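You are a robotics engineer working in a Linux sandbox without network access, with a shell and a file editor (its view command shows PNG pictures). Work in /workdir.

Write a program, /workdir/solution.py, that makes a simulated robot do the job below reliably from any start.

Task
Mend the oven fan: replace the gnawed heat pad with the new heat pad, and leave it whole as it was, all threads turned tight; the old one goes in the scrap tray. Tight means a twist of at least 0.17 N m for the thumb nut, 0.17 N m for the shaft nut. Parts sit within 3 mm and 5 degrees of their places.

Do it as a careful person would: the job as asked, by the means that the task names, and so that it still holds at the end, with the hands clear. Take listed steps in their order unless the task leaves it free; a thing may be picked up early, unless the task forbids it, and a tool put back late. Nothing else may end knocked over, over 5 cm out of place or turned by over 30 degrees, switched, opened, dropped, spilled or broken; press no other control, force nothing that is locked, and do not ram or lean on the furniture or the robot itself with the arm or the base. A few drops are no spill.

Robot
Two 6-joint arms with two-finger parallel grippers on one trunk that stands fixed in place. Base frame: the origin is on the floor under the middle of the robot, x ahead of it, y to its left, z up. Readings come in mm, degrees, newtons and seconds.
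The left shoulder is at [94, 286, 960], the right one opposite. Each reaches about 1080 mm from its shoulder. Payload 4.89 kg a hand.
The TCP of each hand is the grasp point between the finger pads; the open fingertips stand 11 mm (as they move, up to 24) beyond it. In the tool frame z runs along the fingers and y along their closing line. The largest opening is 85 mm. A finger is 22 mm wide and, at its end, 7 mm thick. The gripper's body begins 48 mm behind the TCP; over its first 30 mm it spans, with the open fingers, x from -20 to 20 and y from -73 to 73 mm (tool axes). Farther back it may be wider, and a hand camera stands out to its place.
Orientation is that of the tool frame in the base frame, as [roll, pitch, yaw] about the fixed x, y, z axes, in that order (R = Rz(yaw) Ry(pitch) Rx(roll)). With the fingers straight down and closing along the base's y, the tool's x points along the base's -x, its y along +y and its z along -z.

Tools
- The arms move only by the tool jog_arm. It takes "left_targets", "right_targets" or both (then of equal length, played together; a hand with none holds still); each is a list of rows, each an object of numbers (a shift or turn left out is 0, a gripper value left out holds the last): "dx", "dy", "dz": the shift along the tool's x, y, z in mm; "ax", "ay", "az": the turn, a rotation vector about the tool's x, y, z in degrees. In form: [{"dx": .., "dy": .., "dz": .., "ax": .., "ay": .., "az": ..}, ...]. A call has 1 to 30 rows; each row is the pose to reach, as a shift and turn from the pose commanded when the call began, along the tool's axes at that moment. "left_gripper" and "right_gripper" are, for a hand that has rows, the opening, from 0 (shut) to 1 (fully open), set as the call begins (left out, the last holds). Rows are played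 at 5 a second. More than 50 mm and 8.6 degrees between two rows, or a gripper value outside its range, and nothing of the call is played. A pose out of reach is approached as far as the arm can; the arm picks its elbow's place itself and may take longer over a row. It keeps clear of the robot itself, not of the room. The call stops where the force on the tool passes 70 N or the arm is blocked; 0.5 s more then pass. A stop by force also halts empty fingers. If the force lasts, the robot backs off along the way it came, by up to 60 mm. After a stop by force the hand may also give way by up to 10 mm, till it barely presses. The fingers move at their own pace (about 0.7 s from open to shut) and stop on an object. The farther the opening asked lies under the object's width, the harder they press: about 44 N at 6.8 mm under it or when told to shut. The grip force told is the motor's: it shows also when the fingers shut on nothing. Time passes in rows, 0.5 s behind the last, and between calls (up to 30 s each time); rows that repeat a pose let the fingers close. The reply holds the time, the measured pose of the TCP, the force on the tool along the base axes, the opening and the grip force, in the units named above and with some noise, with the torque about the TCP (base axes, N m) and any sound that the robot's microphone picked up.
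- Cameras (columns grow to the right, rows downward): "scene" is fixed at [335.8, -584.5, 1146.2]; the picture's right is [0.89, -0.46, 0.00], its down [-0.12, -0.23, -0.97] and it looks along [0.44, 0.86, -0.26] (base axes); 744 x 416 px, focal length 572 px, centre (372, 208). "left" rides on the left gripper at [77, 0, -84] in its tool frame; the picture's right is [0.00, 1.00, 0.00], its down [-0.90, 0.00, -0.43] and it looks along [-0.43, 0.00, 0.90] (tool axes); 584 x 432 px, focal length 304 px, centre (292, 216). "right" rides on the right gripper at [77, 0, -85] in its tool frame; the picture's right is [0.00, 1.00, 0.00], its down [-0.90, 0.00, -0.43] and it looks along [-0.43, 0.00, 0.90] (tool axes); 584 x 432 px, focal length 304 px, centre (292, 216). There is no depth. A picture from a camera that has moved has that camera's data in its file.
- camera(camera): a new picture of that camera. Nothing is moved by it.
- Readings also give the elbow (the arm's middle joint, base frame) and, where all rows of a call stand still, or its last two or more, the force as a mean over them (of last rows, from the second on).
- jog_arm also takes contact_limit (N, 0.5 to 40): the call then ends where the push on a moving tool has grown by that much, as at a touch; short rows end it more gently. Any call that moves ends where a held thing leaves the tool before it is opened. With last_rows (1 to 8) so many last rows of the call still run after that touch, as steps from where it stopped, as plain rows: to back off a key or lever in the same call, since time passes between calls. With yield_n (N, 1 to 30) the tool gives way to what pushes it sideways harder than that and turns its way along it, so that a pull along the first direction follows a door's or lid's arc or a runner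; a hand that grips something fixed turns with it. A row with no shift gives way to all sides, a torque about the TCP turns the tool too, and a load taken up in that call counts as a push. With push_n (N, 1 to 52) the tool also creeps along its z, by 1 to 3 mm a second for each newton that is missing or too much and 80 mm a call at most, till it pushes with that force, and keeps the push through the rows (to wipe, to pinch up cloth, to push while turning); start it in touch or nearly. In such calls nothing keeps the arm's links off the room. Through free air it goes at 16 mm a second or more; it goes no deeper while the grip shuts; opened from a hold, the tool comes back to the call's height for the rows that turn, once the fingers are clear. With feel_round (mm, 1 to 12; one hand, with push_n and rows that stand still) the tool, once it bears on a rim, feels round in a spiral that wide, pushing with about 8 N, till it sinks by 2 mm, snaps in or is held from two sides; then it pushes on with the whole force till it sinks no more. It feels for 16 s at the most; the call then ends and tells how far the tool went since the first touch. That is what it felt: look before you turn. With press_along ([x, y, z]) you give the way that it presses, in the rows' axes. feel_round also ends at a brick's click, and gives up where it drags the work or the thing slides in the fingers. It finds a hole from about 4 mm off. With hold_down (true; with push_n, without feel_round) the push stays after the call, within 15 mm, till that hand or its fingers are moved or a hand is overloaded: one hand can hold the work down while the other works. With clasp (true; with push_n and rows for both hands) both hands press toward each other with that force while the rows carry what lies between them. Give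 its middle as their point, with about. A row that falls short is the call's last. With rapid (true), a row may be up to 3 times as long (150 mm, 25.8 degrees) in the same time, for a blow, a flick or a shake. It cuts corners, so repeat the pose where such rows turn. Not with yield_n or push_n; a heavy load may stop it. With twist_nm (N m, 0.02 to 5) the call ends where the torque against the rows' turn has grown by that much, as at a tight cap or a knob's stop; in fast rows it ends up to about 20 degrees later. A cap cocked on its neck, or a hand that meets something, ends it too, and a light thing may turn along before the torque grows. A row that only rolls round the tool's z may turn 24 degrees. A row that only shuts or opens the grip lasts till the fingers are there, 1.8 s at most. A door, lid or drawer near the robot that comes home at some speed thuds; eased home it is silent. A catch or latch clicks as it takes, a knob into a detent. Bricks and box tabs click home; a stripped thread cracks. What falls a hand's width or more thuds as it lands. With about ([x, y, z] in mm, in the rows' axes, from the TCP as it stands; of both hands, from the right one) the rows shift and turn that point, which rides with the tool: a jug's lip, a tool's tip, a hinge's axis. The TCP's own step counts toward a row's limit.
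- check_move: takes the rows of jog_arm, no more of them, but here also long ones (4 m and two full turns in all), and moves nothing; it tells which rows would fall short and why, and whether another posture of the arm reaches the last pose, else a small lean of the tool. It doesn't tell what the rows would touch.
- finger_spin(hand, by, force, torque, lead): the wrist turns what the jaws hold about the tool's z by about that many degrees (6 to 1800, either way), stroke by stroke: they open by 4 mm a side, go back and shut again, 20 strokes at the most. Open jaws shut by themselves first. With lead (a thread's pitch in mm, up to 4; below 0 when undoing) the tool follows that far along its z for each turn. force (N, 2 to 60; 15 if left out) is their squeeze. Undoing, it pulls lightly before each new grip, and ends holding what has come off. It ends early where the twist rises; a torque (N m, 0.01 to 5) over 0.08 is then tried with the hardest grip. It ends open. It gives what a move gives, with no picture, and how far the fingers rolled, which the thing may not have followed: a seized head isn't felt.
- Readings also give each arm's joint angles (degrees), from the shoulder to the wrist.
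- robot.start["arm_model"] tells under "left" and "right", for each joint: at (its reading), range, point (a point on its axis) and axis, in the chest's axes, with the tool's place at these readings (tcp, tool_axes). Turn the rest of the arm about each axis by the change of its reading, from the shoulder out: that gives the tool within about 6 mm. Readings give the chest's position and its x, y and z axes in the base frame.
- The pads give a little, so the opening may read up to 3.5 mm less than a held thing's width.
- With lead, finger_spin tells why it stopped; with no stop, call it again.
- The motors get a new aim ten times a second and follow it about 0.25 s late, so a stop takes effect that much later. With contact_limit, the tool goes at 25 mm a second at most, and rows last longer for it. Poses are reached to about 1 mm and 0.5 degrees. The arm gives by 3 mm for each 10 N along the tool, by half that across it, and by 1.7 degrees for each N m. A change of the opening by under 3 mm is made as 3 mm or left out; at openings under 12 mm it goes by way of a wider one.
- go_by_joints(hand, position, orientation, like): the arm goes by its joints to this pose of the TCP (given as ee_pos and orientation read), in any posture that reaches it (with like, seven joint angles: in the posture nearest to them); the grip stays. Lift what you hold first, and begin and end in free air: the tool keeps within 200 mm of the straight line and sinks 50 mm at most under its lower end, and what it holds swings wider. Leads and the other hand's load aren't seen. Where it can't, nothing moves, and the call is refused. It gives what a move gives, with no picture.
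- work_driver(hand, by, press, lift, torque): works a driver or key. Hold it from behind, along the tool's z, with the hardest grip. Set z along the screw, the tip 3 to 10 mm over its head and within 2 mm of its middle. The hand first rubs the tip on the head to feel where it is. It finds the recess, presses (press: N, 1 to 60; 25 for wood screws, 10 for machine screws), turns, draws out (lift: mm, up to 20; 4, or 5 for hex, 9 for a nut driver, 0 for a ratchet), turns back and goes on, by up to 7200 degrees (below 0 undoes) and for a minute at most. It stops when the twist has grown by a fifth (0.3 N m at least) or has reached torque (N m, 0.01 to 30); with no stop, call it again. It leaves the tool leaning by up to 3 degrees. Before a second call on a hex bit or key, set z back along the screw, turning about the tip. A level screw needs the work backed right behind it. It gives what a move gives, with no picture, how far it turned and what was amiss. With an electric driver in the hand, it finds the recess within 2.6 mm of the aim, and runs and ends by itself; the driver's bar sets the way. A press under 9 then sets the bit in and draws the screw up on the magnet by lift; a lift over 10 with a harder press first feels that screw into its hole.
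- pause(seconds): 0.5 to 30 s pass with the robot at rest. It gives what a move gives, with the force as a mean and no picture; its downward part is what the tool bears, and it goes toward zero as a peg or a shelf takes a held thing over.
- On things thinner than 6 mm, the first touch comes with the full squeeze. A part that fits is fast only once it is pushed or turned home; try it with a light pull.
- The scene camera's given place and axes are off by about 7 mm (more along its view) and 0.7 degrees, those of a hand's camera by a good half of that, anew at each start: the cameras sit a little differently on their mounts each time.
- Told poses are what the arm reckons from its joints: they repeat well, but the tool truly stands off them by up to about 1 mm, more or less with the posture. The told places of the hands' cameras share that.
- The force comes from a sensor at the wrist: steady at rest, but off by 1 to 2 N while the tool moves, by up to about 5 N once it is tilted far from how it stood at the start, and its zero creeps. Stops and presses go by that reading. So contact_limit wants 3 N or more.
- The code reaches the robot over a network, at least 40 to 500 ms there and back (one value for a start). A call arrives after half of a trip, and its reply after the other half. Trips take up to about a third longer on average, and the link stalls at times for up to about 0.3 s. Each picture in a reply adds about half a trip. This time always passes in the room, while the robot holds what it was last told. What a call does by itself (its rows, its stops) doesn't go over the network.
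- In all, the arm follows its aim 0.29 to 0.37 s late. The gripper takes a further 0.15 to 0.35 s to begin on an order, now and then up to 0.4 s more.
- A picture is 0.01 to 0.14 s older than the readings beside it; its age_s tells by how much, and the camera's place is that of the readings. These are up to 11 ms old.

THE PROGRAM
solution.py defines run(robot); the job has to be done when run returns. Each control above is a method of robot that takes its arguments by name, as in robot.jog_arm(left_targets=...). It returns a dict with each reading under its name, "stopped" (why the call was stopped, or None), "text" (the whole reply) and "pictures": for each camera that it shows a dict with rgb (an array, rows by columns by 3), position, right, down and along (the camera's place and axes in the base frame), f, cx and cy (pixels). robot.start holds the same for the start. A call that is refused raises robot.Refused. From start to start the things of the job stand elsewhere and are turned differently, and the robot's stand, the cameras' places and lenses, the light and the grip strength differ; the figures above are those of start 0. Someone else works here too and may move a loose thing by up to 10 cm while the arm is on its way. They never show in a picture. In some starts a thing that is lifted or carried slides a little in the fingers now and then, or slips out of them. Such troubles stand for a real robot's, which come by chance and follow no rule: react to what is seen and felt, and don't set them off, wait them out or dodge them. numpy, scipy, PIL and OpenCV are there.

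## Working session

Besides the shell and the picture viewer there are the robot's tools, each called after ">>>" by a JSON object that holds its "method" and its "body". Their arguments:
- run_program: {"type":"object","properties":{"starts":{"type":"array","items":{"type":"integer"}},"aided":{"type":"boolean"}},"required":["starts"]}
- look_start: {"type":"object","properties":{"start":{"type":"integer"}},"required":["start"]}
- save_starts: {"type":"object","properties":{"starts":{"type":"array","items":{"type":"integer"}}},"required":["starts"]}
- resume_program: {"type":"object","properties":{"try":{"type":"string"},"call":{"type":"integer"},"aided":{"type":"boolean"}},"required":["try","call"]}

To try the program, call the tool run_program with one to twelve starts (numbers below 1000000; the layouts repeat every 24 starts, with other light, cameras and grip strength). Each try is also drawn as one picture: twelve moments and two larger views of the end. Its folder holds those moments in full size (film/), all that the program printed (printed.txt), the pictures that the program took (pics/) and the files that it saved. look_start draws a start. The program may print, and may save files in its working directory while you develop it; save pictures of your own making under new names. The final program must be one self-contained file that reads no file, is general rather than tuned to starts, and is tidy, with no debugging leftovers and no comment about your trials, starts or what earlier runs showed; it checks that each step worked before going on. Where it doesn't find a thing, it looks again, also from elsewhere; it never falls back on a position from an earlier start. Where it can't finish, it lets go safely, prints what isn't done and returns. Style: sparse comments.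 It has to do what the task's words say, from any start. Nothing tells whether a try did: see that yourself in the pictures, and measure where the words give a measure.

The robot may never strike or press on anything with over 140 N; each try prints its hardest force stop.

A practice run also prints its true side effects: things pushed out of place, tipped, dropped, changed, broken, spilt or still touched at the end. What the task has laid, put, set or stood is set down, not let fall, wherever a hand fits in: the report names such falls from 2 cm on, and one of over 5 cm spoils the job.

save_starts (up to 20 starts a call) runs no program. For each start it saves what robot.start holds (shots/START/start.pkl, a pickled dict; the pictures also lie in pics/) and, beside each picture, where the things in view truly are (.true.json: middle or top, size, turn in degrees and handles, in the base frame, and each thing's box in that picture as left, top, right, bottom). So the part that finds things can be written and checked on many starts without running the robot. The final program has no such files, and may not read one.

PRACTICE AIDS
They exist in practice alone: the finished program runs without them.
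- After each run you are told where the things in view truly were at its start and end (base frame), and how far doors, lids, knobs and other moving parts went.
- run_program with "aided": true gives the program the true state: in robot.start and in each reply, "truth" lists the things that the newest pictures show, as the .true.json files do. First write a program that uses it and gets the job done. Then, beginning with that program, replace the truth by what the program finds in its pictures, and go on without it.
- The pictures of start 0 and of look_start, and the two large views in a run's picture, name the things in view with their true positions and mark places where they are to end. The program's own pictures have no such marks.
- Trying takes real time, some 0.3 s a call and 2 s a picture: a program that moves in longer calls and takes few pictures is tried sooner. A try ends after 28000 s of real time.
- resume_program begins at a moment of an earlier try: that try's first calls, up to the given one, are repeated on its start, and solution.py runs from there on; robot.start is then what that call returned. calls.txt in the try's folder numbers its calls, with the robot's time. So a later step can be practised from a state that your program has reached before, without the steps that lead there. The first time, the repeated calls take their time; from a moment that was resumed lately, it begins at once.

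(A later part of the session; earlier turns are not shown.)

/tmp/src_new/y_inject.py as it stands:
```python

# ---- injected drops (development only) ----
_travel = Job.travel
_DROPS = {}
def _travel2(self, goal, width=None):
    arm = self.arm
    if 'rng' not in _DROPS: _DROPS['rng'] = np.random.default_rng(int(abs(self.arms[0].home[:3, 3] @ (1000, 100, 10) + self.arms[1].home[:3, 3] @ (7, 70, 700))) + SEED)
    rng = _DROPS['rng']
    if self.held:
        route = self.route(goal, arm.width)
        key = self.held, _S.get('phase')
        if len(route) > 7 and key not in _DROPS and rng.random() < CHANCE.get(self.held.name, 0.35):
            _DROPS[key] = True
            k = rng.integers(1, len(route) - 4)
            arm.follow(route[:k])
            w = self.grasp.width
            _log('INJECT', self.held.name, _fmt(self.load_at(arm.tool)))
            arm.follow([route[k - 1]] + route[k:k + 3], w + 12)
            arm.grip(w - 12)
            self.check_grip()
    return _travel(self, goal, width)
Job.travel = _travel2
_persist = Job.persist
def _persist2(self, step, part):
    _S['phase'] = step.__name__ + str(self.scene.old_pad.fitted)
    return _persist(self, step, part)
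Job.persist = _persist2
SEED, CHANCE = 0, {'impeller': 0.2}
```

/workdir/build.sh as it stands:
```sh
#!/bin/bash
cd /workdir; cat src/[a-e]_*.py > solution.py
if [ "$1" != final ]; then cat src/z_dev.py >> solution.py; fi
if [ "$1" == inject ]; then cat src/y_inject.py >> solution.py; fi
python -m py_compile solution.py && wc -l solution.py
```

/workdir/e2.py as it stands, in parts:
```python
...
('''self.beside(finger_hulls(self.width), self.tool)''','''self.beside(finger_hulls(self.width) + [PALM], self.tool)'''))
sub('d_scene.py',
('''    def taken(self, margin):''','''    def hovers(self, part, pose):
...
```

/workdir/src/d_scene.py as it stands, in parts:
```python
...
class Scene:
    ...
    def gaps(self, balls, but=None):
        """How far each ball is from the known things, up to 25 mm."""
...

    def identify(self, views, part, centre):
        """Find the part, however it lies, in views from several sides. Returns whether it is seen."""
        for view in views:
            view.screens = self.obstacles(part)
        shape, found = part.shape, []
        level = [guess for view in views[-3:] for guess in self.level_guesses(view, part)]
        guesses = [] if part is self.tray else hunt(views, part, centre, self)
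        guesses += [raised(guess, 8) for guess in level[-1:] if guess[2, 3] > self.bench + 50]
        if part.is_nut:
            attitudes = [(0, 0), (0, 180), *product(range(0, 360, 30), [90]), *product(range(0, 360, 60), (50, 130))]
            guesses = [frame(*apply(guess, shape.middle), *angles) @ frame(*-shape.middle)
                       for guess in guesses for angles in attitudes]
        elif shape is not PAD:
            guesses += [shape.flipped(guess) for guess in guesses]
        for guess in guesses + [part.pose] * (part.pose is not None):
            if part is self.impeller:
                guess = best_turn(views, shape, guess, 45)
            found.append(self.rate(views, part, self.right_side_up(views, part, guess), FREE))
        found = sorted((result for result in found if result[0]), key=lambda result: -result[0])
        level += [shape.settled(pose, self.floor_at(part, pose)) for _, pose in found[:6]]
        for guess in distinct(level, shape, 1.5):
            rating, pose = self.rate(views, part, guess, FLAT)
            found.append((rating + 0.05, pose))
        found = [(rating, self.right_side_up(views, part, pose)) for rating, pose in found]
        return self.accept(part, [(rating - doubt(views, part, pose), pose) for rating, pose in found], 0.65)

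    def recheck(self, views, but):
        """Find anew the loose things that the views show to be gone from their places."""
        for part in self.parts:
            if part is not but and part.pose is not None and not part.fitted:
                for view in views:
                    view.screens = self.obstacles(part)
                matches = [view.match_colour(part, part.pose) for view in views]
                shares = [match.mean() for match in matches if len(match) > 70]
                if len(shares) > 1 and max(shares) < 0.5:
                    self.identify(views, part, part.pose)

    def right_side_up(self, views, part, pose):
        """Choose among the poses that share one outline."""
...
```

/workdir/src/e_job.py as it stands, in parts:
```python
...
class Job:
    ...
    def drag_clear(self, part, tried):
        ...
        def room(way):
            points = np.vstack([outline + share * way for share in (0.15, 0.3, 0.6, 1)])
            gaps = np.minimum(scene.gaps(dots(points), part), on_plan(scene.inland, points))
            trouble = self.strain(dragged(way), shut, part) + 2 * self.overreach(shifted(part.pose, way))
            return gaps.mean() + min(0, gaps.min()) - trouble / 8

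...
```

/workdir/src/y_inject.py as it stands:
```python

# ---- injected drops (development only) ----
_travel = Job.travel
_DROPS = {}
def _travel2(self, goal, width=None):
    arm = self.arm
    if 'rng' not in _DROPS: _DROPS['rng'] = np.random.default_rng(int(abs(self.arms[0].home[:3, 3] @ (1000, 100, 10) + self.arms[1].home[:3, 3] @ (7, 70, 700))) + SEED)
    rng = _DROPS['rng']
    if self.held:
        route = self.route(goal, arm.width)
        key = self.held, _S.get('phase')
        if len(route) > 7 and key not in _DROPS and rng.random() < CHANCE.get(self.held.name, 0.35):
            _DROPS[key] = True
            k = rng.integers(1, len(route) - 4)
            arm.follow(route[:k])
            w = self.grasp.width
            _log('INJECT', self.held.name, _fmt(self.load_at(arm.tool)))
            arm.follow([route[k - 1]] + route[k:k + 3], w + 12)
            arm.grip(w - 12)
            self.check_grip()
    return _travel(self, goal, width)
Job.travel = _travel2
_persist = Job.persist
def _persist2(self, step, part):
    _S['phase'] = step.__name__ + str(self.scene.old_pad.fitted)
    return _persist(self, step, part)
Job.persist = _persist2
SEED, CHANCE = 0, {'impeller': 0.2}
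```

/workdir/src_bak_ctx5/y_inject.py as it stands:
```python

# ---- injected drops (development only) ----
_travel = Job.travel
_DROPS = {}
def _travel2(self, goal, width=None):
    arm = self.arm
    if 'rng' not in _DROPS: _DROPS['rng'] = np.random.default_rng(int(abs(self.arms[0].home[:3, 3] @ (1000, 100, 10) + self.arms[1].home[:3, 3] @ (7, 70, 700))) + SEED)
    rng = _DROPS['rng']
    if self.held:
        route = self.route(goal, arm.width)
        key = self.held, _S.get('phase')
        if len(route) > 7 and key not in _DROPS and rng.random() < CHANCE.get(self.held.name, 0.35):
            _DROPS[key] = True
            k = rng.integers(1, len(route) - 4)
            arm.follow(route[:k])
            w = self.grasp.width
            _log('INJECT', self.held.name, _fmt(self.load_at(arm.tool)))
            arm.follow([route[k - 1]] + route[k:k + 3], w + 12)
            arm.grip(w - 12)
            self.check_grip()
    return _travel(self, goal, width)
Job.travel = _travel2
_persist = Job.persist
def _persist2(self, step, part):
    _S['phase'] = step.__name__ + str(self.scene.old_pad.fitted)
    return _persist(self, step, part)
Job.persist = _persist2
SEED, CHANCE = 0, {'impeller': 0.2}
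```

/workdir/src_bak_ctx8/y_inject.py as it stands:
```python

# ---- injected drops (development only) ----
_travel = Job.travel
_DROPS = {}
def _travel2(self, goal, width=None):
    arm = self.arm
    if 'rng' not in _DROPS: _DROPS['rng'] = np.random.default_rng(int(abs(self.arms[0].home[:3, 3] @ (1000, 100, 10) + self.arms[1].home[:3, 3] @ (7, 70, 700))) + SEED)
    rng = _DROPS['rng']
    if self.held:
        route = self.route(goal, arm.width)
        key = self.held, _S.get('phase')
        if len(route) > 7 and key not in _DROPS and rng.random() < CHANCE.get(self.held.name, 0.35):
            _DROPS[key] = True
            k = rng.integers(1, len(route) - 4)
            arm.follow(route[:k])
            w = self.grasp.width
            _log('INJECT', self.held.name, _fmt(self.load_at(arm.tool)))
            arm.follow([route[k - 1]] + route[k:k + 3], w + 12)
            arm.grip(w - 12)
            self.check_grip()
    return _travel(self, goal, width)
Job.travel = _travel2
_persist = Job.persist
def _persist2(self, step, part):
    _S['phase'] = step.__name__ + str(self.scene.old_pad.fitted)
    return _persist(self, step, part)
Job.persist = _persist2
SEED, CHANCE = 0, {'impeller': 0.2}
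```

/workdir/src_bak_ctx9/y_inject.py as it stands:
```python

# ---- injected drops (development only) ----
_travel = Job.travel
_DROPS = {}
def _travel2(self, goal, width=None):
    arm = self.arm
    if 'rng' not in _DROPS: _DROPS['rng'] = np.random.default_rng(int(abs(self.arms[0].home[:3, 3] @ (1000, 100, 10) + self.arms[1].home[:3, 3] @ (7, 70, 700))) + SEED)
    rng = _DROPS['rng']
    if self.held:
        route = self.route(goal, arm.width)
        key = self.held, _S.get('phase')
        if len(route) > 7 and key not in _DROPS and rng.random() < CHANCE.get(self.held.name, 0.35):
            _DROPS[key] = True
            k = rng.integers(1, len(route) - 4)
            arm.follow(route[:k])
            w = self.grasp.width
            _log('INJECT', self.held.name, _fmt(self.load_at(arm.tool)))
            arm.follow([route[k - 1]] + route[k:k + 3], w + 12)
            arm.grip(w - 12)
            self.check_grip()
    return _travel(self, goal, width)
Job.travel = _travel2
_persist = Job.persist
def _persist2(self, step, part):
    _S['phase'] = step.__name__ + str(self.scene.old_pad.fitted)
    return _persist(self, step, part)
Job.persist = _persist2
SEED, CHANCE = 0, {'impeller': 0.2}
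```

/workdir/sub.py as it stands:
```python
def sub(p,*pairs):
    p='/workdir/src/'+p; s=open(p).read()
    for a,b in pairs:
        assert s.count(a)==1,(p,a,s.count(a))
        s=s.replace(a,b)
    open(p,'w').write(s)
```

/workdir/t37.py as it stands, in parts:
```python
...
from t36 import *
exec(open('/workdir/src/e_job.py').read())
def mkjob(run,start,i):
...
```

```bash
cd /workdir && grep '^ok' reg23_new.txt | sed 's/.*> \([-0-9.]*\) err.*/\1/' | sort -n | head -30 | tr '\n' ' '; echo; cat r480039.py; cat src/z_dev.py | head -110
```

```text
ok       028_start24 59+3 thumb nut True <845 150 754 t180> 1.02 no truth was True [845.4 149.9 754.2] t180.0 9s  ok       028_start24 62+4 thumb nut True <845 150 754 t180> 1.00 no truth was True [845.4 149.8 754.2] t180.0 10s  ok       030_start33 31+3 impeller True <842 540 758 t180> 1.09 no truth was True [841.7 540.  758.3] t180.0 7s  ok       030_start33 34+4 impeller True <841 539 758 t180> 1.11 no truth was True [840.9 539.3 758.3] t180.0 9s  ok       030_start35 29+3 thumb nut True <796 58 754 t180> 1.01 no truth was True [796.   57.9 753.7] t180.0 12s  ok       030_start35 32+4 thumb nut True <796 58 754 t180> 1.01 no truth was True [795.9  57.9 753.7] t180.0 13s  ok       030_start38 60+3 impeller True <924 450 758 t180> 1.13 no truth was True [924.4 449.5 758.1] t180.0 8s  ok       030_start38 63+4 impeller True <925 449 757 t180> 1.06 no truth was True [924.5 449.5 757.4] t179.9 13s  0.76 0.78 0.79 0.81 0.81 0.83 0.83 0.84 0.85 0.86 0.87 0.87 0.88 0.88 0.89 0.89 0.90 0.90 0.90 0.90 0.91 0.91 
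from t37 import *
import harness
sh,sc,job=mkjob('059_start480039',480039,38); b=sc.bench
sc.thumb_nuts[0].pose=frame(818,91,b); sc.thumb_nuts[1].pose=frame(908,329,b); sc.plate.pose=frame(669,261,b,-90); sc.impeller.pose=frame(742,427,b,-60)
sc.old_pad.pose=frame(993,25,b+100,-58); sc.tray.pose=frame(917,-23,b,-58)
harness.write(sc,sh[20]['mount'],-90.05,5,7,8)


# ---- development wrapper ----
import pickle, traceback, time
_LOG = open('log.txt', 'w')
_SHOTS = []
_S = dict(t=0, truth=[], n=0, depth=0)
np.set_printoptions(suppress=True, precision=2, linewidth=220)
def _log(*a):
    print(f"{_S['t']:7.1f} #{_S['n']:<4d}" + '  ' * _S['depth'], *a, file=_LOG, flush=True)
def _fmt(x):
    if isinstance(x, Part): return x.name + (f'{x.offset:+.0f}' if x.offset else '')
    if isinstance(x, np.ndarray) and x.shape == (4, 4): return f"<{x[0,3]:.1f} {x[1,3]:.1f} {x[2,3]:.1f} y{yaw_of(x):.1f} t{tilt_of(x):.1f}>"
    if isinstance(x, (float, np.floating)): return f'{x:.2f}'
    if isinstance(x, (tuple, list)): return '(' + ' '.join(_fmt(y) for y in x[:8]) + ')'
    if isinstance(x, Grasp): return f'{_fmt(x.tool)} w{x.width:.0f}/{x.opening:.0f}'
    if isinstance(x, View): return f'view{getattr(x, "no", "")}'
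    return str(x)
_NAMES = {'new pad': 'new heat pad', 'gnawed pad': 'gnawed heat pad', 'impeller': 'fan impeller'}
def _true(part):
    return ' '.join(f"T{t['centre']} y{t['yaw']} t{t.get('tilt')} z{t.get('foot_top_z')}" for t in _S['truth'] or [] if t['name'] == _NAMES.get(part.name, part.name) and 'centre' in t)
def _wrap(cls, name, pre=False, post=None):
    f = getattr(cls, name)
    def g(self, *a, **k):
        if pre: _log(name, *map(_fmt, a))
        _S['depth'] += 1
        try: r = f(self, *a, **k)
        except Exception as e:
            _S['depth'] -= 1; _log(name, 'RAISED', repr(e)); raise
        _S['depth'] -= 1
        if post: _log(name, *map(_fmt, a), '->', _fmt(r), post(self, *a))
        return r
    setattr(cls, name, g)
for _n in 'drag_clear pry_up remove refit pick park scrap lay_in_tray set_down slip_over unscrew screw_down tighten search survey measure_studs withdraw release'.split():
    _wrap(Job, _n, True)
_hold = lambda s: step_between(frame(pitch=180), inverse(s.grasp.tool))
_acc = Scene.accept
def _acc2(self, part, found, least):
    r = _acc(self, part, found, least)
    rs = sorted(found, key=lambda x: -x[0]); _S['rs'] = ' '.join([f'{x[0]:.2f}' for x in rs[:1]] + [f'alt {x[0]:.2f}/t{tilt_of(x[1]):.0f}' for x in rs if x[0] > 0.3 and abs(x[1] - rs[0][1])[:3, 2:].max() > 0.9 and (abs(x[1] - rs[0][1])[:3, 3].max() > 6 or abs(x[1] - rs[0][1])[:3, 2].max() > 0.5)][:1])
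    return r
Scene.accept = _acc2
_wrap(Scene, 'locate', post=lambda s, v, p, *a: _fmt(p.pose) + ' ' + _S['rs'] + ' ' + _true(p))
_wrap(Scene, 'identify', post=lambda s, v, p, *a: _fmt(p.pose) + ' ' + _S['rs'] + ' ' + _true(p))
_wrap(Job, 'seat_error', post=lambda s, p: _true(p))
_wrap(Job, 'check_hold', post=lambda s: f"{_hold(s)} {_fmt(s.load_at(s.arm.tool))} {_true(s.held)}")
_wrap(Job, 'take', post=lambda s, p, *a: f"{_hold(s)} w{s.arm.width} {_true(p)}")
_wrap(Job, 'choose_spot', post=lambda *a: '')
_wrap(Job, 'choose_grasp', post=lambda s, p, *a: '')
_wrap(Job, 'calibrate', post=lambda s, *a: f"fan {_fmt(s.scene.fan)} blades {s.scene.blades:.2f} mount {step_between(np.eye(4), s.arm.mount)}")
_wrap(Job, 'measure_studs', post=lambda s: f"fan {_fmt(s.scene.fan)} blades {s.scene.blades:.2f}")
_wrap(Job, 'lifts_freely', post=lambda s: '')
_wrap(Job, 'tighten', post=lambda s, n: f'felt {n.felt}')
_route = Job.route
def _route2(self, goal, width):
    r = _route(self, goal, width)
    if self.held: _log('carry', f'{max(self.held.shape.lowest(self.load_at(p)) for p in r) - self.scene.bench:.0f} high', len(r), 'rows, swing', round(self.arm.swing(r[0])), round(self.arm.swing(r[-1])))
    return r
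Job.route = _route2
_CALLS = open('moves.txt', 'w')
class _Robot:
    def __init__(self, robot):
        self._r = robot; self.start = robot.start; self.Refused = robot.Refused
    def __getattr__(self, name):
        def call(**k):
            _S['n'] += 1
            r = getattr(self._r, name)(**k)
            _S['t'] = r.get('t', _S['t'])
            if name == 'camera': _S['truth'] = r.get('truth'); _S['pic'] = r['pictures'][k['camera']]
            elif 't' in r:
                h = 'left' if 'left_targets' in k or k.get('hand') == 'left' else 'right'
                extra = ' | '.join(l[:200] for l in r['text'].split('\n') if l and not l.startswith(('t:', 'left_', 'right_', 'chest', 'left joints', 'right joints', 'stops so far', 'hardest press')))
                rows = k.get(h + '_targets', [])
                print(f"{_S['t']:7.1f} #{_S['n']} {name} n={len(rows)}", np.array(list(rows[-1].values())) if rows else '', {a: b for a, b in k.items() if 'targets' not in a},
                      *[r[h + '_' + x] for x in ('ee_pos', 'orientation', 'ft_force', 'moment', 'width')], extra, file=_CALLS, flush=True)
                if extra and not ('contact_limit' in k and 'changed by as much' in extra and '|' not in extra): _log('   >>', extra[:150], r[h + '_ee_pos'], r[h + '_ft_force'], r[h + '_moment'], r[h + '_width'])
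            return r
        return call
_look = Arm.look
def _look2(self):
    v = _look(self); v.no = len(_SHOTS)
    pic = dict(_S['pic']); pic['rgb'] = cv2.imencode('.jpg', pic['rgb'], [cv2.IMWRITE_JPEG_QUALITY, 96, cv2.IMWRITE_JPEG_SAMPLING_FACTOR, cv2.IMWRITE_JPEG_SAMPLING_FACTOR_444])[1]
    j = _S.get('job')
    _SHOTS.append(dict(tag=f"#{_S['n']}", pic=pic, p=self.tool[:3, 3], R=self.tool[:3, :3], w=self.width, truth=_S['truth'], mount=self.mount,
                       fan=j.scene.fan, held=j.held and j.scene.parts.index(j.held), hold=j.grasp and inverse(j.grasp.tool), poses=[p.pose for p in j.scene.parts]))
    return v
Arm.look = _look2
_init = Job.__init__
def _init2(self, robot):
    _init(self, robot); _S['job'] = self
Job.__init__ = _init2
_run = run
def run(robot):
    t0 = time.process_time()
    try: _run(_Robot(robot))
    except Exception as e:
        _log('CRASH', traceback.format_exc()); print('CRASH', repr(e)[:200])
    finally:
        _log('cpu', round(time.process_time() - t0))
        pickle.dump(_SHOTS, open('shots.pkl', 'wb'))
        if _S.get('job'): cv2.imwrite('free.png', _S['job'].scene.bare.astype('uint8') * 155 + _S['job'].scene.top.astype('uint8') * 100)
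```

```bash
cd /workdir && python - <<'E'
from sub import sub
sub('d_scene.py',
 ("def identify(self, views, part, centre):","def identify(self, views, part, centre, least=0.65):"),
 ("for rating, pose in found], 0.65)","for rating, pose in found], least)"),
 ("self.identify(views, part, part.pose)\n\n    def right","self.identify(views, part, part.pose, 0.8)\n\n    def right"))
sub('e_job.py',("return gaps.mean() + min(0, gaps.min()) - trouble / 8","return gaps.mean() + 2 * min(0, gaps.min()) - trouble / 8"))
E
grep -n "_wrap(Scene, 'identify'" src/z_dev.py; ./build.sh && python r480039.py; cat runs/061_start480039/log.txt | grep -v locate | head -80
```

```text
44:_wrap(Scene, 'identify', post=lambda s, v, p, *a: _fmt(p.pose) + ' ' + _S['rs'] + ' ' + _true(p))
1923 solution.py
    0.0 #1    search gnawed pad
  528.8 #7      identify (view1 view2 view3) gnawed pad <993.0 25.0 840.2 y-58.0 t0.0> -> True <1017.0 20.5 753.8 y-103.7 t12.2> 1.00 alt 0.74/t0 T[1018.0, 21.0, 761.0] y-102.0 t12 z[740.0, 782.0]
  549.0 #15     identify (view4 view5 view6 view7) gnawed pad <1017.0 20.5 753.8 y-103.7 t12.2> -> True <1016.8 20.4 754.2 y-103.7 t12.4> 0.98 T[1018.0, 21.0, 761.0] y-102.0 t12 z[740.0, 782.0]
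  549.0 #15   scrap gnawed pad
  549.0 #15     pick gnawed pad None
  549.0 #15       choose_grasp gnawed pad None () -> None 
  549.0 #15       drag_clear gnawed pad ()
  584.0 #21         search gnawed pad
  599.6 #27           identify (view8 view9 view10) gnawed pad <1016.8 20.4 754.2 y-103.7 t12.4> -> True <996.8 35.7 754.1 y-97.5 t13.1> 0.98 alt 0.65/t5 T[998.0, 36.0, 761.0] y-96.0 t13 z[740.0, 782.0]
  620.2 #35           identify (view11 view12 view13 view14) gnawed pad <996.8 35.7 754.1 y-97.5 t13.1> -> True <996.6 35.8 754.5 y-97.6 t13.3> 0.99 T[998.0, 36.0, 761.0] y-96.0 t13 z[740.0, 782.0]
  620.2 #35       choose_grasp gnawed pad None () -> None 
  620.2 #35       drag_clear gnawed pad (<1018.7 76.6 773.6 y-14.7 t153.0>)
  654.8 #42         search gnawed pad
  671.6 #48           identify (view15 view16 view17) gnawed pad <996.6 35.8 754.5 y-97.6 t13.3> -> True <978.5 45.2 753.6 y-98.5 t12.3> 0.98 alt 0.70/t0 T[979.0, 46.0, 761.0] y-97.0 t13 z[740.0, 782.0]
  691.8 #56           identify (view18 view19 view20 view21) gnawed pad <978.5 45.2 753.6 y-98.5 t12.3> -> True <978.2 45.0 754.2 y-98.6 t12.7> 1.00 T[979.0, 46.0, 761.0] y-97.0 t13 z[740.0, 782.0]
  691.8 #56       choose_grasp gnawed pad None () -> None 
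  691.8 #56       drag_clear gnawed pad (<1018.7 76.6 773.6 y-14.7 t153.0> <988.7 39.0 783.1 y27.6 t157.0>)
  721.9 #62         search gnawed pad
  735.6 #68           identify (view22 view23 view24) gnawed pad <978.2 45.0 754.2 y-98.6 t12.7> -> True <965.2 69.6 752.3 y-91.9 t11.9> 0.98 alt 0.71/t0 T[966.0, 70.0, 760.0] y-91.0 t12 z[740.0, 779.0]
  756.1 #76           identify (view25 view26 view27 view28) gnawed pad <965.2 69.6 752.3 y-91.9 t11.9> -> True <965.1 69.6 752.9 y-92.0 t12.3> 1.00 alt 0.67/t12 T[966.0, 70.0, 760.0] y-91.0 t12 z[740.0, 779.0]
  756.1 #76       choose_grasp gnawed pad None () -> <-44.7 -3.9 22.7 y-2.3 t163.7> w54/74 
  780.9 #83          >> stopped in row 1 (left hand): the held thing left the tool; the commanded pose is now the measured one [966.6, 116.7, 774.6] [0.3, -0.6, 0.0] [0.12, 0.03, 0.02] 51.7
  780.9 #84       take gnawed pad <965.9 70.8 752.9 y-90.4 t12.3> 54 -> None [ 41.63  -1.95 -29.01 -16.79   2.14   4.06] w51.7 T[974.0, 68.0, 746.0] y-91.0 t0 z[740.0, 753.0]
  782.9 #85       release
  784.5 #86     pick RAISED Slipped('the gnawed pad slipped out of the fingers')
  784.5 #86   scrap RAISED Slipped('the gnawed pad slipped out of the fingers')
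  784.5 #86   search gnawed pad
  797.1 #92     identify (view33 view34 view35) gnawed pad <964.0 74.2 773.1 y-90.4 t0.0> -> True <974.6 68.5 740.2 y-91.0 t0.0> 0.94 T[974.0, 68.0, 746.0] y-91.0 t0 z[740.0, 753.0]
  817.4 #100    identify (view36 view37 view38 view39) gnawed pad <974.6 68.5 740.2 y-91.0 t0.0> -> True <974.9 68.6 739.4 y-91.0 t0.0> 1.00 T[974.0, 68.0, 746.0] y-91.0 t0 z[740.0, 753.0]
  817.4 #100  scrap gnawed pad
  817.4 #100    pick gnawed pad None
  817.4 #100      choose_grasp gnawed pad None () -> <-49.1 -1.7 30.0 y0.1 t162.5> w54/74 
  841.8 #108      take gnawed pad <975.9 67.5 739.4 y-91.7 t0.0> 54 -> None [ 38.91  -1.64 -43.82  -7.2   16.25   0.04] w54.0 T[975.0, 68.0, 747.0] y-92.0 t0 z[740.0, 753.0]
  844.0 #109    lay_in_tray gnawed pad
  844.0 #109      carry 104 high 19 rows, swing -84 -36
  849.1 #111      set_down <883.1 -16.6 744.2 y-55.6 t0.0>
  849.1 #111        carry 104 high 7 rows, swing -36 -38
  852.6 #113        check_hold -> False [ 38.91  -1.64 -43.82  -7.2   16.25   0.04] <882.7 -16.2 782.6 y-55.5 t0.2> T[882.0, -16.0, 790.0] y-56.0 t0 z[783.0, 796.0]
  857.4 #115        release
  860.2 #119  withdraw
  869.5 #122  cpu 99
```

>>> {"method": "resume_program", "body": {"try": "058_start480039", "call": 218, "aided": true}}

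```text
start 480039: the program ran to its end; ended at 948 s after 160 calls; force stops 0; side effects: none; picture: runs/062_start480039/film.png
truly, at the start (base frame, mm): new heat pad middle [726.0, 142.0, 746.0], turned -127.0 degrees; clamp plate middle [818.0, 247.0, 831.0], turned -90.0 degrees; fan impeller middle [818.0, 247.0, 859.0], turned -90.0 degrees; thumb nut middle [818.0, 195.0, 833.0], turned -90.0 degrees; shaft nut middle [818.0, 247.0, 877.0], turned -90.0 degrees; gnawed heat pad middle [818.0, 247.0, 816.0], turned -90.0 degrees; scrap tray top [917.0, -23.0, 744.0], turned -58.0 degrees
truly, at the end (base frame, mm): new heat pad middle [726.0, 142.0, 746.0], turned -127.0 degrees; clamp plate middle [669.0, 261.0, 748.0], turned -90.0 degrees; fan impeller middle [742.0, 427.0, 749.0], turned -60.0 degrees; thumb nut middle [908.0, 329.0, 747.0], turned 158.0 degrees; thumb nut middle [818.0, 91.0, 747.0], turned 124.0 degrees; gnawed heat pad middle [888.0, -5.0, 750.0], turned -55.0 degrees; scrap tray top [892.0, -10.0, 744.0], turned -55.0 degrees
The heat pad is replaced and the fan is whole again.
```

```bash
cd /workdir && grep -v locate runs/062_start480039/log.txt | cut -c1-200 | head -70
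```

```text
    0.0 #1    search gnawed pad
  528.8 #7      identify (view1 view2 view3) gnawed pad <993.0 25.0 840.2 y-58.0 t0.0> -> True <1017.0 20.5 753.7 y-103.7 t12.3> 1.01 alt 0.74/t0 T[1018.0, 21.0, 761.0] y-102.0 t12 z[740.0, 782.0]
  548.8 #15     identify (view4 view5 view6 view7) gnawed pad <1017.0 20.5 753.7 y-103.7 t12.3> -> True <1016.8 20.5 754.1 y-103.7 t12.4> 0.97 T[1018.0, 21.0, 761.0] y-102.0 t12 z[740.0, 782.0]
  548.8 #15   scrap gnawed pad
  548.8 #15     pick gnawed pad None
  548.8 #15       choose_grasp gnawed pad None () -> None 
  548.8 #15       drag_clear gnawed pad ()
  582.7 #21         search gnawed pad
  598.4 #27           identify (view8 view9 view10) gnawed pad <1016.8 20.5 754.1 y-103.7 t12.4> -> True <1004.9 20.6 755.6 y-120.6 t12.9> 0.96 alt 0.73/t0 T[1006.0, 21.0, 763.0] y-120.0 t13 z[740.0, 
  618.5 #35           identify (view11 view12 view13 view14) gnawed pad <1004.9 20.6 755.6 y-120.6 t12.9> -> True <1004.4 20.9 756.1 y-120.7 t13.1> 0.97 T[1006.0, 21.0, 763.0] y-120.0 t13 z[740.0, 785
  618.5 #35       choose_grasp gnawed pad None () -> None 
  618.5 #35       drag_clear gnawed pad (<1018.8 76.7 773.5 y-14.7 t153.0>)
  650.8 #41         search gnawed pad
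  666.4 #47           identify (view15 view16 view17) gnawed pad <1004.4 20.9 756.1 y-120.7 t13.1> -> True <990.2 46.7 754.8 y-119.9 t12.2> 0.96 alt 0.74/t0 T[991.0, 47.0, 762.0] y-119.0 t12 z[740.0, 
  686.5 #55           identify (view18 view19 view20 view21) gnawed pad <990.2 46.7 754.8 y-119.9 t12.2> -> True <990.2 46.6 755.0 y-119.8 t12.2> 0.97 T[991.0, 47.0, 762.0] y-119.0 t12 z[740.0, 784.0]
  686.5 #55       choose_grasp gnawed pad None () -> None 
  686.5 #55       drag_clear gnawed pad (<1018.8 76.7 773.5 y-14.7 t153.0> <995.2 24.5 784.0 y-15.0 t153.5>)
  714.5 #61         search gnawed pad
  727.4 #67           identify (view22 view23 view24) gnawed pad <990.2 46.6 755.0 y-119.8 t12.2> -> True <970.2 61.8 754.4 y-121.6 t11.9> 0.91 T[971.0, 62.0, 762.0] y-121.0 t12 z[740.0, 783.0]
  747.3 #75           identify (view25 view26 view27 view28) gnawed pad <970.2 61.8 754.4 y-121.6 t11.9> -> True <970.1 62.0 755.0 y-121.7 t12.1> 0.97 T[971.0, 62.0, 762.0] y-121.0 t12 z[740.0, 783.0]
  747.3 #75       choose_grasp gnawed pad None () -> <-13.2 -4.0 23.8 y176.0 t139.7> w54/74 
  773.9 #84       take gnawed pad <971.1 61.5 755.0 y-122.2 t12.1> 54 -> None [-24.98   1.17 -12.34  54.93 -27.74 166.77] w55.6 T[972.0, 62.0, 762.0] y-121.0 t12 z[740.0, 783.0]
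  776.0 #85     park gnawed pad
  776.0 #85       choose_spot gnawed pad () -> <908.4 532.4 754.2 y-62.6 t11.0> 
  776.0 #85       set_down <908.4 532.4 754.2 y-62.6 t11.0>
  776.0 #85         carry 52 high 27 rows, swing 75 109
  783.2 #87         check_hold -> True [-25.41   0.53 -12.39  54.91 -27.35 166.8 ] <908.8 532.0 791.7 y-62.6 t10.9> T[908.0, 533.0, 798.0] y-62.0 t11 z[778.0, 819.0]
  788.1 #89         release
  791.2 #91         search gnawed pad
  810.0 #98           identify (view34 view35 view36) gnawed pad <908.7 532.0 754.2 y-62.7 t0.0> -> True <908.7 532.9 740.2 y-61.4 t0.0> 0.92 T[908.0, 532.0, 746.0] y-62.0 t0 z[740.0, 753.0]
  830.6 #106          identify (view37 view38 view39 view40) gnawed pad <908.7 532.9 740.2 y-61.4 t0.0> -> True <908.8 532.8 740.2 y-61.5 t0.0> 0.99 T[908.0, 532.0, 746.0] y-62.0 t0 z[740.0, 753.0]
  830.6 #107    search scrap tray
  852.4 #113      identify (view42 view43 view44) scrap tray <917.0 -23.0 740.2 y-58.0 t0.0> -> True <890.2 -9.5 740.2 y-54.6 t0.0> 0.85 T[892.0, -10.0, 752.0] y-55.0 t0 z[740.0, 765.0]
  869.5 #121      identify (view45 view46 view47 view48) scrap tray <890.2 -9.5 740.2 y-54.6 t0.0> -> True <891.2 -10.9 740.2 y-54.5 t0.0> 0.80 T[892.0, -10.0, 752.0] y-55.0 t0 z[740.0, 765.0]
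  869.5 #121  scrap gnawed pad
  869.5 #121    pick gnawed pad None
  869.5 #121      choose_grasp gnawed pad None () -> <7.6 0.0 25.2 y0.0 t150.0> w54/74 
  889.8 #129      take gnawed pad <909.0 533.3 740.2 y-61.3 t0.0> 54 -> None [  5.9    0.54 -26.08  -0.04 -29.8    0.15] w54.0 T[909.0, 533.0, 747.0] y-62.0 t0 z[740.0, 753.0]
  891.9 #130    park gnawed pad
  891.9 #130      choose_spot gnawed pad () -> <713.4 -37.6 740.2 y-91.3 t0.0> 
  891.9 #130      set_down <713.4 -37.6 740.2 y-91.3 t0.0>
  891.9 #130        carry 153 high 28 rows, swing -67 -54
  899.0 #132        check_hold -> False [  5.9    0.54 -26.08  -0.04 -29.8    0.15] <712.8 -37.6 777.1 y-91.4 t0.1> T[712.0, -38.0, 783.0] y-92.0 t0 z[777.0, 790.0]
  903.4 #134        release
  906.3 #138  scrap gnawed pad
  906.3 #138    pick gnawed pad None
  906.3 #138      choose_grasp gnawed pad None () -> <0.0 0.0 23.3 y0.0 t180.0> w54/74 
  922.7 #146      take gnawed pad <712.9 -37.3 740.2 y-91.4 t0.0> 54 -> None [  0.79   0.33 -23.26  -0.    -0.1    0.02] w54.0 T[713.0, -38.0, 747.0] y-92.0 t0 z[740.0, 753.0]
  924.6 #147    lay_in_tray gnawed pad
  924.6 #147      carry 104 high 14 rows, swing -66 -32
  928.6 #149      set_down <887.6 -4.9 744.2 y-54.6 t0.0>
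  928.6 #149        carry 104 high 7 rows, swing -31 -36
  932.0 #151        check_hold -> False [  0.79   0.33 -23.26  -0.    -0.1    0.02] <887.7 -5.0 781.8 y-54.6 t3.2> T[887.0, -5.0, 788.0] y-55.0 t3 z[778.0, 798.0]
  936.4 #153        release
  939.3 #157  withdraw
  948.3 #160  cpu 109
```

```bash
cd /workdir && sed -i 's/^SEED, CHANCE = .*/SEED, CHANCE = 77, {"impeller": 0.2}/' src/y_inject.py && ./build.sh inject
```

```text
1951 solution.py
```

>>> {"method": "run_program", "body": {"starts": [1,3,5,7,9,11,13,15,17,19,21,23], "aided": true}}

```text
start 1: the program ran to its end; ended at 1240 s after 520 calls; force stops 0; side effects: none; picture: runs/063_start1/film.png
truly, at the start (base frame, mm): new heat pad middle [725.0, 221.0, 746.0], turned 113.0 degrees; clamp plate middle [818.0, 297.0, 831.0], turned -90.0 degrees; fan impeller middle [818.0, 297.0, 859.0], turned -90.0 degrees; thumb nut middle [818.0, 245.0, 833.0], turned -90.0 degrees; shaft nut middle [818.0, 297.0, 877.0], turned -90.0 degrees; gnawed heat pad middle [818.0, 297.0, 816.0], turned -90.0 degrees; scrap tray top [780.0, 16.0, 744.0], turned -67.0 degrees
truly, at the end (base frame, mm): new heat pad middle [818.0, 296.0, 816.0], turned 90.0 degrees; clamp plate middle [819.0, 297.0, 831.0], turned -90.0 degrees; fan impeller middle [818.0, 297.0, 859.0], turned -90.0 degrees; thumb nut middle [818.0, 245.0, 833.0], turned 148.0 degrees; shaft nut middle [818.0, 297.0, 877.0], turned -99.0 degrees; gnawed heat pad middle [779.0, 17.0, 750.0], turned -68.0 degrees; scrap tray top [780.0, 16.0, 744.0], turned -67.0 degrees; scrap tray middle [780.0, 16.0, 752.0], turned -67.0 degrees
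Trying again: the shaft nut slipped out of the fingers.
Trying again: the thumb nut slipped out of the fingers.
Trying again: the clamp plate slipped out of the fingers.
The thumb nut is tight at 0.29 N m.
The thumb nut is tight at 0.29 N m.
The shaft nut is tight at 0.29 N m.
The heat pad is replaced and the fan is whole again.

start 3: the program ran to its end; ended at 1721 s after 820 calls; force stops 0; side effects: none; picture: runs/063_start3/film.png
truly, at the start (base frame, mm): new heat pad middle [769.0, -121.0, 746.0], turned 39.0 degrees; clamp plate middle [894.0, -121.0, 831.0], turned -135.0 degrees; fan impeller middle [894.0, -121.0, 859.0], turned -135.0 degrees; thumb nut middle [858.0, -158.0, 833.0], turned -135.0 degrees; shaft nut middle [894.0, -121.0, 877.0], turned -135.0 degrees; gnawed heat pad middle [894.0, -121.0, 816.0], turned -135.0 degrees; scrap tray top [827.0, -271.0, 744.0], turned -163.0 degrees; scrap tray middle [827.0, -271.0, 752.0], turned -163.0 degrees
truly, at the end (base frame, mm): new heat pad middle [894.0, -120.0, 816.0], turned 45.0 degrees; clamp plate middle [895.0, -120.0, 831.0], turned -135.0 degrees; fan impeller middle [894.0, -120.0, 859.0], turned -135.0 degrees; thumb nut middle [858.0, -158.0, 833.0], turned -85.0 degrees; shaft nut middle [894.0, -121.0, 877.0], turned 121.0 degrees; gnawed heat pad middle [825.0, -269.0, 750.0], turned -164.0 degrees; scrap tray top [827.0, -272.0, 744.0], turned -164.0 degrees; scrap tray middle [827.0, -272.0, 752.0], turned -164.0 degrees
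Trying again: the shaft nut slipped out of the fingers.
Trying again: the impeller slipped out of the fingers.
Trying again: the gnawed pad slipped out of the fingers.
Trying again: the new pad slipped out of the fingers.
Trying again: the clamp plate slipped out of the fingers.
The thumb nut is tight at 0.28 N m.
Trying again: the thumb nut slipped out of the fingers.
The thumb nut is tight at 0.31 N m.
Trying again: the impeller slipped out of the fingers.
The shaft nut is tight at 0.29 N m.
The heat pad is replaced and the fan is whole again.

start 5: the program ran to its end; ended at 1352 s after 535 calls; force stops 0; side effects: none; picture: runs/063_start5/film.png
truly, at the start (base frame, mm): new heat pad middle [709.0, 42.0, 746.0], turned 53.0 degrees; clamp plate middle [818.0, 347.0, 831.0], turned -90.0 degrees; fan impeller middle [818.0, 347.0, 859.0], turned -90.0 degrees; thumb nut middle [818.0, 399.0, 833.0], turned -90.0 degrees; thumb nut middle [818.0, 295.0, 833.0], turned -90.0 degrees; shaft nut middle [818.0, 347.0, 877.0], turned -90.0 degrees; gnawed heat pad middle [818.0, 347.0, 816.0], turned -90.0 degrees; scrap tray top [854.0, 130.0, 744.0], turned -85.0 degrees
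truly, at the end (base frame, mm): new heat pad middle [819.0, 347.0, 816.0], turned 90.0 degrees; clamp plate middle [819.0, 347.0, 831.0], turned -90.0 degrees; fan impeller middle [818.0, 347.0, 859.0], turned -90.0 degrees; thumb nut middle [818.0, 295.0, 833.0], turned 39.0 degrees; shaft nut middle [818.0, 347.0, 877.0], turned 133.0 degrees; gnawed heat pad middle [852.0, 131.0, 750.0], turned -85.0 degrees; scrap tray top [854.0, 130.0, 744.0], turned -85.0 degrees; scrap tray middle [854.0, 130.0, 752.0], turned -85.0 degrees
Trying again: the thumb nut slipped out of the fingers.
Trying again: the clamp plate slipped out of the fingers.
The thumb nut is tight at 0.37 N m.
The thumb nut is tight at 0.30 N m.
Trying again: the shaft nut slipped out of the fingers.
The shaft nut is tight at 0.41 N m.
The heat pad is replaced and the fan is whole again.

start 7: the program ran to its end; ended at 1290 s after 565 calls; force stops 0; side effects: none; picture: runs/063_start7/film.png
truly, at the start (base frame, mm): new heat pad middle [768.0, 264.0, 746.0], turned -77.0 degrees; clamp plate middle [868.0, 347.0, 831.0], turned -90.0 degrees; fan impeller middle [868.0, 347.0, 859.0], turned -90.0 degrees; thumb nut middle [868.0, 399.0, 833.0], turned -90.0 degrees; thumb nut middle [868.0, 295.0, 833.0], turned -90.0 degrees; shaft nut middle [868.0, 347.0, 877.0], turned -90.0 degrees; gnawed heat pad middle [868.0, 347.0, 816.0], turned -90.0 degrees; scrap tray top [955.0, 92.0, 744.0], turned -96.0 degrees
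truly, at the end (base frame, mm): new heat pad middle [869.0, 346.0, 816.0], turned -90.0 degrees; clamp plate middle [869.0, 347.0, 831.0], turned -90.0 degrees; fan impeller middle [869.0, 347.0, 859.0], turned -90.0 degrees; thumb nut middle [868.0, 295.0, 833.0], turned 118.0 degrees; shaft nut middle [868.0, 347.0, 877.0], turned 101.0 degrees; gnawed heat pad middle [956.0, 99.0, 750.0], turned -96.0 degrees
Trying again: the clamp plate slipped out of the fingers.
Trying again: the thumb nut slipped out of the fingers.
The thumb nut is tight at 0.32 N m.
Trying again: the thumb nut slipped out of the fingers.
The thumb nut is tight at 0.30 N m.
The shaft nut is tight at 0.30 N m.
The heat pad is replaced and the fan is whole again.

start 9: the program ran to its end; ended at 1707 s after 675 calls; force stops 0; side effects: none; picture: runs/063_start9/film.png
truly, at the start (base frame, mm): new heat pad middle [800.0, 72.0, 746.0], turned 68.0 degrees; clamp plate middle [918.0, 347.0, 831.0], turned -90.0 degrees; fan impeller middle [918.0, 347.0, 859.0], turned -90.0 degrees; thumb nut middle [918.0, 295.0, 833.0], turned -90.0 degrees; shaft nut middle [918.0, 347.0, 877.0], turned -90.0 degrees; gnawed heat pad middle [918.0, 347.0, 816.0], turned -90.0 degrees; scrap tray top [930.0, 77.0, 744.0], turned -93.0 degrees
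truly, at the end (base frame, mm): 
Trying again: the shaft nut slipped out of the fingers.
Trying again: the impeller slipped out of the fingers.
Trying again: the clamp plate slipped out of the fingers.
Trying again: the gnawed pad slipped out of the fingers.
Trying again: the new pad slipped out of the fingers.
Trying again: the clamp plate slipped out of the fingers.
The thumb nut is tight at 0.38 N m.
Trying again: the thumb nut slipped out of the fingers.
The thumb nut is tight at 0.32 N m.
The shaft nut is tight at 0.32 N m.
The heat pad is replaced and the fan is whole again.

start 11: the program ran to its end; ended at 1208 s after 464 calls; force stops 0; side effects: none; picture: runs/063_start11/film.png
truly, at the start (base frame, mm): new heat pad middle [708.0, 194.0, 746.0], turned -65.0 degrees; clamp plate middle [818.0, 247.0, 831.0], turned -90.0 degrees; fan impeller middle [818.0, 247.0, 859.0], turned -90.0 degrees; thumb nut middle [818.0, 195.0, 833.0], turned -90.0 degrees; shaft nut middle [818.0, 247.0, 877.0], turned -90.0 degrees; gnawed heat pad middle [818.0, 247.0, 816.0], turned -90.0 degrees; scrap tray top [827.0, -45.0, 744.0], turned -86.0 degrees
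truly, at the end (base frame, mm): 
Trying again: the shaft nut slipped out of the fingers.
Trying again: the thumb nut slipped out of the fingers.
Trying again: the clamp plate slipped out of the fingers.
Stopped: the clamp plate lies where the hand does not fit. Not done: take off the clamp plate; put the gnawed pad in the tray; fit the new pad; fit the clamp plate; fit the thumb nut; fit the thumb nut; fit the impeller; fit the shaft nut.

start 13: the program ran to its end; ended at 1370 s after 581 calls; force stops 0; side effects: none; picture: runs/063_start13/film.png
truly, at the start (base frame, mm): new heat pad middle [756.0, 203.0, 746.0], turned 3.0 degrees; clamp plate middle [868.0, 297.0, 831.0], turned -90.0 degrees; fan impeller middle [868.0, 297.0, 859.0], turned -90.0 degrees; thumb nut middle [868.0, 349.0, 833.0], turned -90.0 degrees; thumb nut middle [868.0, 245.0, 833.0], turned -90.0 degrees; shaft nut middle [868.0, 297.0, 877.0], turned -90.0 degrees; gnawed heat pad middle [868.0, 297.0, 816.0], turned -90.0 degrees; scrap tray top [782.0, 49.0, 744.0], turned -16.0 degrees
truly, at the end (base frame, mm): new heat pad middle [868.0, 298.0, 816.0], turned 90.0 degrees; clamp plate middle [868.0, 298.0, 831.0], turned -90.0 degrees; fan impeller middle [868.0, 297.0, 859.0], turned -90.0 degrees; thumb nut middle [868.0, 245.0, 833.0], turned 62.0 degrees; shaft nut middle [868.0, 297.0, 877.0], turned 119.0 degrees; gnawed heat pad middle [783.0, 48.0, 750.0], turned 164.0 degrees; scrap tray top [782.0, 49.0, 744.0], turned -16.0 degrees; scrap tray middle [782.0, 49.0, 752.0], turned -16.0 degrees
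Trying again: the thumb nut slipped out of the fingers.
Trying again: the clamp plate slipped out of the fingers.
Trying again: the clamp plate slipped out of the fingers.
The thumb nut is tight at 0.34 N m.
Trying again: the thumb nut slipped out of the fingers.
The thumb nut is tight at 0.28 N m.
Trying again: the impeller slipped out of the fingers.
The shaft nut is tight at 0.30 N m.
The heat pad is replaced and the fan is whole again.

start 15: the program ran to its end; ended at 1739 s after 680 calls; force stops 0; side effects: none; picture: runs/063_start15/film.png
truly, at the start (base frame, mm): new heat pad middle [726.0, 141.0, 746.0], turned -128.0 degrees; clamp plate middle [818.0, 247.0, 831.0], turned -90.0 degrees; fan impeller middle [818.0, 247.0, 859.0], turned -90.0 degrees; thumb nut middle [818.0, 299.0, 833.0], turned -90.0 degrees; thumb nut middle [818.0, 195.0, 833.0], turned -90.0 degrees; shaft nut middle [818.0, 247.0, 877.0], turned -90.0 degrees; gnawed heat pad middle [818.0, 247.0, 816.0], turned -90.0 degrees; scrap tray top [917.0, -23.0, 744.0], turned -58.0 degrees
truly, at the end (base frame, mm): new heat pad middle [819.0, 246.0, 816.0], turned -90.0 degrees; clamp plate middle [818.0, 246.0, 831.0], turned -90.0 degrees; fan impeller middle [818.0, 246.0, 859.0], turned -90.0 degrees; thumb nut middle [818.0, 299.0, 833.0], turned -149.0 degrees; thumb nut middle [818.0, 195.0, 833.0], turned 102.0 degrees; shaft nut middle [818.0, 247.0, 877.0], turned 108.0 degrees; gnawed heat pad middle [911.0, -16.0, 750.0], turned -59.0 degrees
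Trying again: the thumb nut slipped out of the fingers.
Trying again: the thumb nut slipped out of the fingers.
Trying again: the clamp plate slipped out of the fingers.
Trying again: the thumb nut slipped out of the fingers.
The thumb nut is tight at 0.29 N m.
Trying again: the thumb nut slipped out of the fingers.
Trying again: the thumb nut slipped out of the fingers.
The thumb nut is tight at 0.28 N m.
Trying again: the shaft nut slipped out of the fingers.
The shaft nut is tight at 0.31 N m.
The heat pad is replaced and the fan is whole again.

start 17: the program ran to its end; ended at 1976 s after 755 calls; force stops 0; side effects: none; picture: runs/063_start17/film.png
truly, at the start (base frame, mm): new heat pad middle [712.0, 283.0, 746.0], turned 135.0 degrees; clamp plate middle [818.0, 347.0, 831.0], turned -90.0 degrees; fan impeller middle [818.0, 347.0, 859.0], turned -90.0 degrees; thumb nut middle [818.0, 399.0, 833.0], turned -90.0 degrees; thumb nut middle [818.0, 295.0, 833.0], turned -90.0 degrees; shaft nut middle [818.0, 347.0, 877.0], turned -90.0 degrees; gnawed heat pad middle [818.0, 347.0, 816.0], turned -90.0 degrees; scrap tray top [748.0, 69.0, 744.0], turned -88.0 degrees
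truly, at the end (base frame, mm): new heat pad middle [818.0, 346.0, 816.0], turned 90.0 degrees; clamp plate middle [819.0, 347.0, 831.0], turned -90.0 degrees; fan impeller middle [818.0, 347.0, 859.0], turned -90.0 degrees; thumb nut middle [818.0, 295.0, 833.0], turned 148.0 degrees; shaft nut middle [818.0, 347.0, 877.0], turned 73.0 degrees; gnawed heat pad middle [748.0, 70.0, 750.0], turned -88.0 degrees; scrap tray top [748.0, 69.0, 744.0], turned -88.0 degrees; scrap tray middle [748.0, 69.0, 752.0], turned -88.0 degrees
Trying again: the thumb nut slipped out of the fingers.
The thumb nut is tight at 0.32 N m.
Trying again: the thumb nut slipped out of the fingers.
The thumb nut is tight at 0.38 N m.
Trying again: the impeller slipped out of the fingers.
Trying again: the shaft nut slipped out of the fingers.
The shaft nut is tight at 0.31 N m.
The heat pad is replaced and the fan is whole again.

start 19: the program ran to its end; ended at 1106 s after 481 calls; force stops 0; side effects: none; picture: runs/063_start19/film.png
truly, at the start (base frame, mm): new heat pad middle [796.0, 186.0, 746.0], turned 44.0 degrees; clamp plate middle [918.0, 347.0, 831.0], turned -90.0 degrees; fan impeller middle [918.0, 347.0, 859.0], turned -90.0 degrees; thumb nut middle [918.0, 399.0, 833.0], turned -90.0 degrees; thumb nut middle [918.0, 295.0, 833.0], turned -90.0 degrees; shaft nut middle [918.0, 347.0, 877.0], turned -90.0 degrees; gnawed heat pad middle [918.0, 347.0, 816.0], turned -90.0 degrees; scrap tray top [992.0, 115.0, 744.0], turned -65.0 degrees
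truly, at the end (base frame, mm): new heat pad middle [919.0, 347.0, 816.0], turned 90.0 degrees; clamp plate middle [918.0, 346.0, 831.0], turned -90.0 degrees; fan impeller middle [918.0, 346.0, 859.0], turned -90.0 degrees; thumb nut middle [918.0, 295.0, 833.0], turned 136.0 degrees; shaft nut middle [918.0, 347.0, 877.0], turned 126.0 degrees; gnawed heat pad middle [985.0, 122.0, 750.0], turned -66.0 degrees; scrap tray middle [992.0, 115.0, 752.0], turned -65.0 degrees
Trying again: the gnawed pad slipped out of the fingers.
The thumb nut is tight at 0.36 N m.
The thumb nut is tight at 0.32 N m.
The shaft nut is tight at 0.34 N m.
The heat pad is replaced and the fan is whole again.

start 21: the program ran to its end; ended at 1550 s after 663 calls; force stops 0; side effects: none; picture: runs/063_start21/film.png
truly, at the start (base frame, mm): new heat pad middle [723.0, 146.0, 746.0], turned -164.0 degrees; clamp plate middle [818.0, 347.0, 831.0], turned -90.0 degrees; fan impeller middle [818.0, 347.0, 859.0], turned -90.0 degrees; thumb nut middle [818.0, 399.0, 833.0], turned -90.0 degrees; thumb nut middle [818.0, 295.0, 833.0], turned -90.0 degrees; shaft nut middle [818.0, 347.0, 877.0], turned -90.0 degrees; gnawed heat pad middle [818.0, 347.0, 816.0], turned -90.0 degrees; scrap tray top [899.0, 123.0, 744.0], turned -75.0 degrees
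truly, at the end (base frame, mm): new heat pad middle [819.0, 347.0, 816.0], turned -90.0 degrees; clamp plate middle [819.0, 347.0, 831.0], turned -90.0 degrees; fan impeller middle [818.0, 347.0, 859.0], turned -90.0 degrees; thumb nut middle [818.0, 295.0, 833.0], turned 165.0 degrees; shaft nut middle [818.0, 347.0, 877.0], turned 112.0 degrees; gnawed heat pad middle [897.0, 122.0, 750.0], turned -74.0 degrees; scrap tray top [899.0, 123.0, 744.0], turned -75.0 degrees; scrap tray middle [899.0, 123.0, 752.0], turned -75.0 degrees
Trying again: the gnawed pad slipped out of the fingers.
Trying again: the new pad slipped out of the fingers.
Trying again: the thumb nut slipped out of the fingers.
The thumb nut is tight at 0.30 N m.
Trying again: the thumb nut slipped out of the fingers.
The thumb nut is tight at 0.35 N m.
Trying again: the impeller slipped out of the fingers.
The shaft nut is tight at 0.34 N m.
The heat pad is replaced and the fan is whole again.

start 23: the program ran to its end; ended at 1559 s after 614 calls; force stops 0; side effects: none; picture: runs/063_start23/film.png
truly, at the start (base frame, mm): new heat pad middle [763.0, 271.0, 746.0], turned 139.0 degrees; clamp plate middle [868.0, 297.0, 831.0], turned -90.0 degrees; fan impeller middle [868.0, 297.0, 859.0], turned -90.0 degrees; thumb nut middle [868.0, 349.0, 833.0], turned -90.0 degrees; thumb nut middle [868.0, 245.0, 833.0], turned -90.0 degrees; shaft nut middle [868.0, 297.0, 877.0], turned -90.0 degrees; gnawed heat pad middle [868.0, 297.0, 816.0], turned -90.0 degrees; scrap tray top [823.0, 42.0, 744.0], turned -34.0 degrees
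truly, at the end (base frame, mm): new heat pad middle [868.0, 296.0, 816.0], turned 90.0 degrees; clamp plate middle [867.0, 298.0, 831.0], turned -90.0 degrees; fan impeller middle [868.0, 297.0, 859.0], turned -90.0 degrees; thumb nut middle [868.0, 245.0, 833.0], turned 117.0 degrees; shaft nut middle [868.0, 297.0, 877.0], turned 24.0 degrees; gnawed heat pad middle [822.0, 43.0, 750.0], turned 146.0 degrees; scrap tray top [823.0, 42.0, 744.0], turned -34.0 degrees; scrap tray middle [823.0, 42.0, 752.0], turned -34.0 degrees
Trying again: the shaft nut slipped out of the fingers.
Trying again: the thumb nut slipped out of the fingers.
Trying again: the new pad slipped out of the fingers.
Trying again: the clamp plate slipped out of the fingers.
The thumb nut is tight at 0.35 N m.
The thumb nut is tight at 0.38 N m.
The shaft nut is tight at 0.35 N m.
The heat pad is replaced and the fan is whole again.
```

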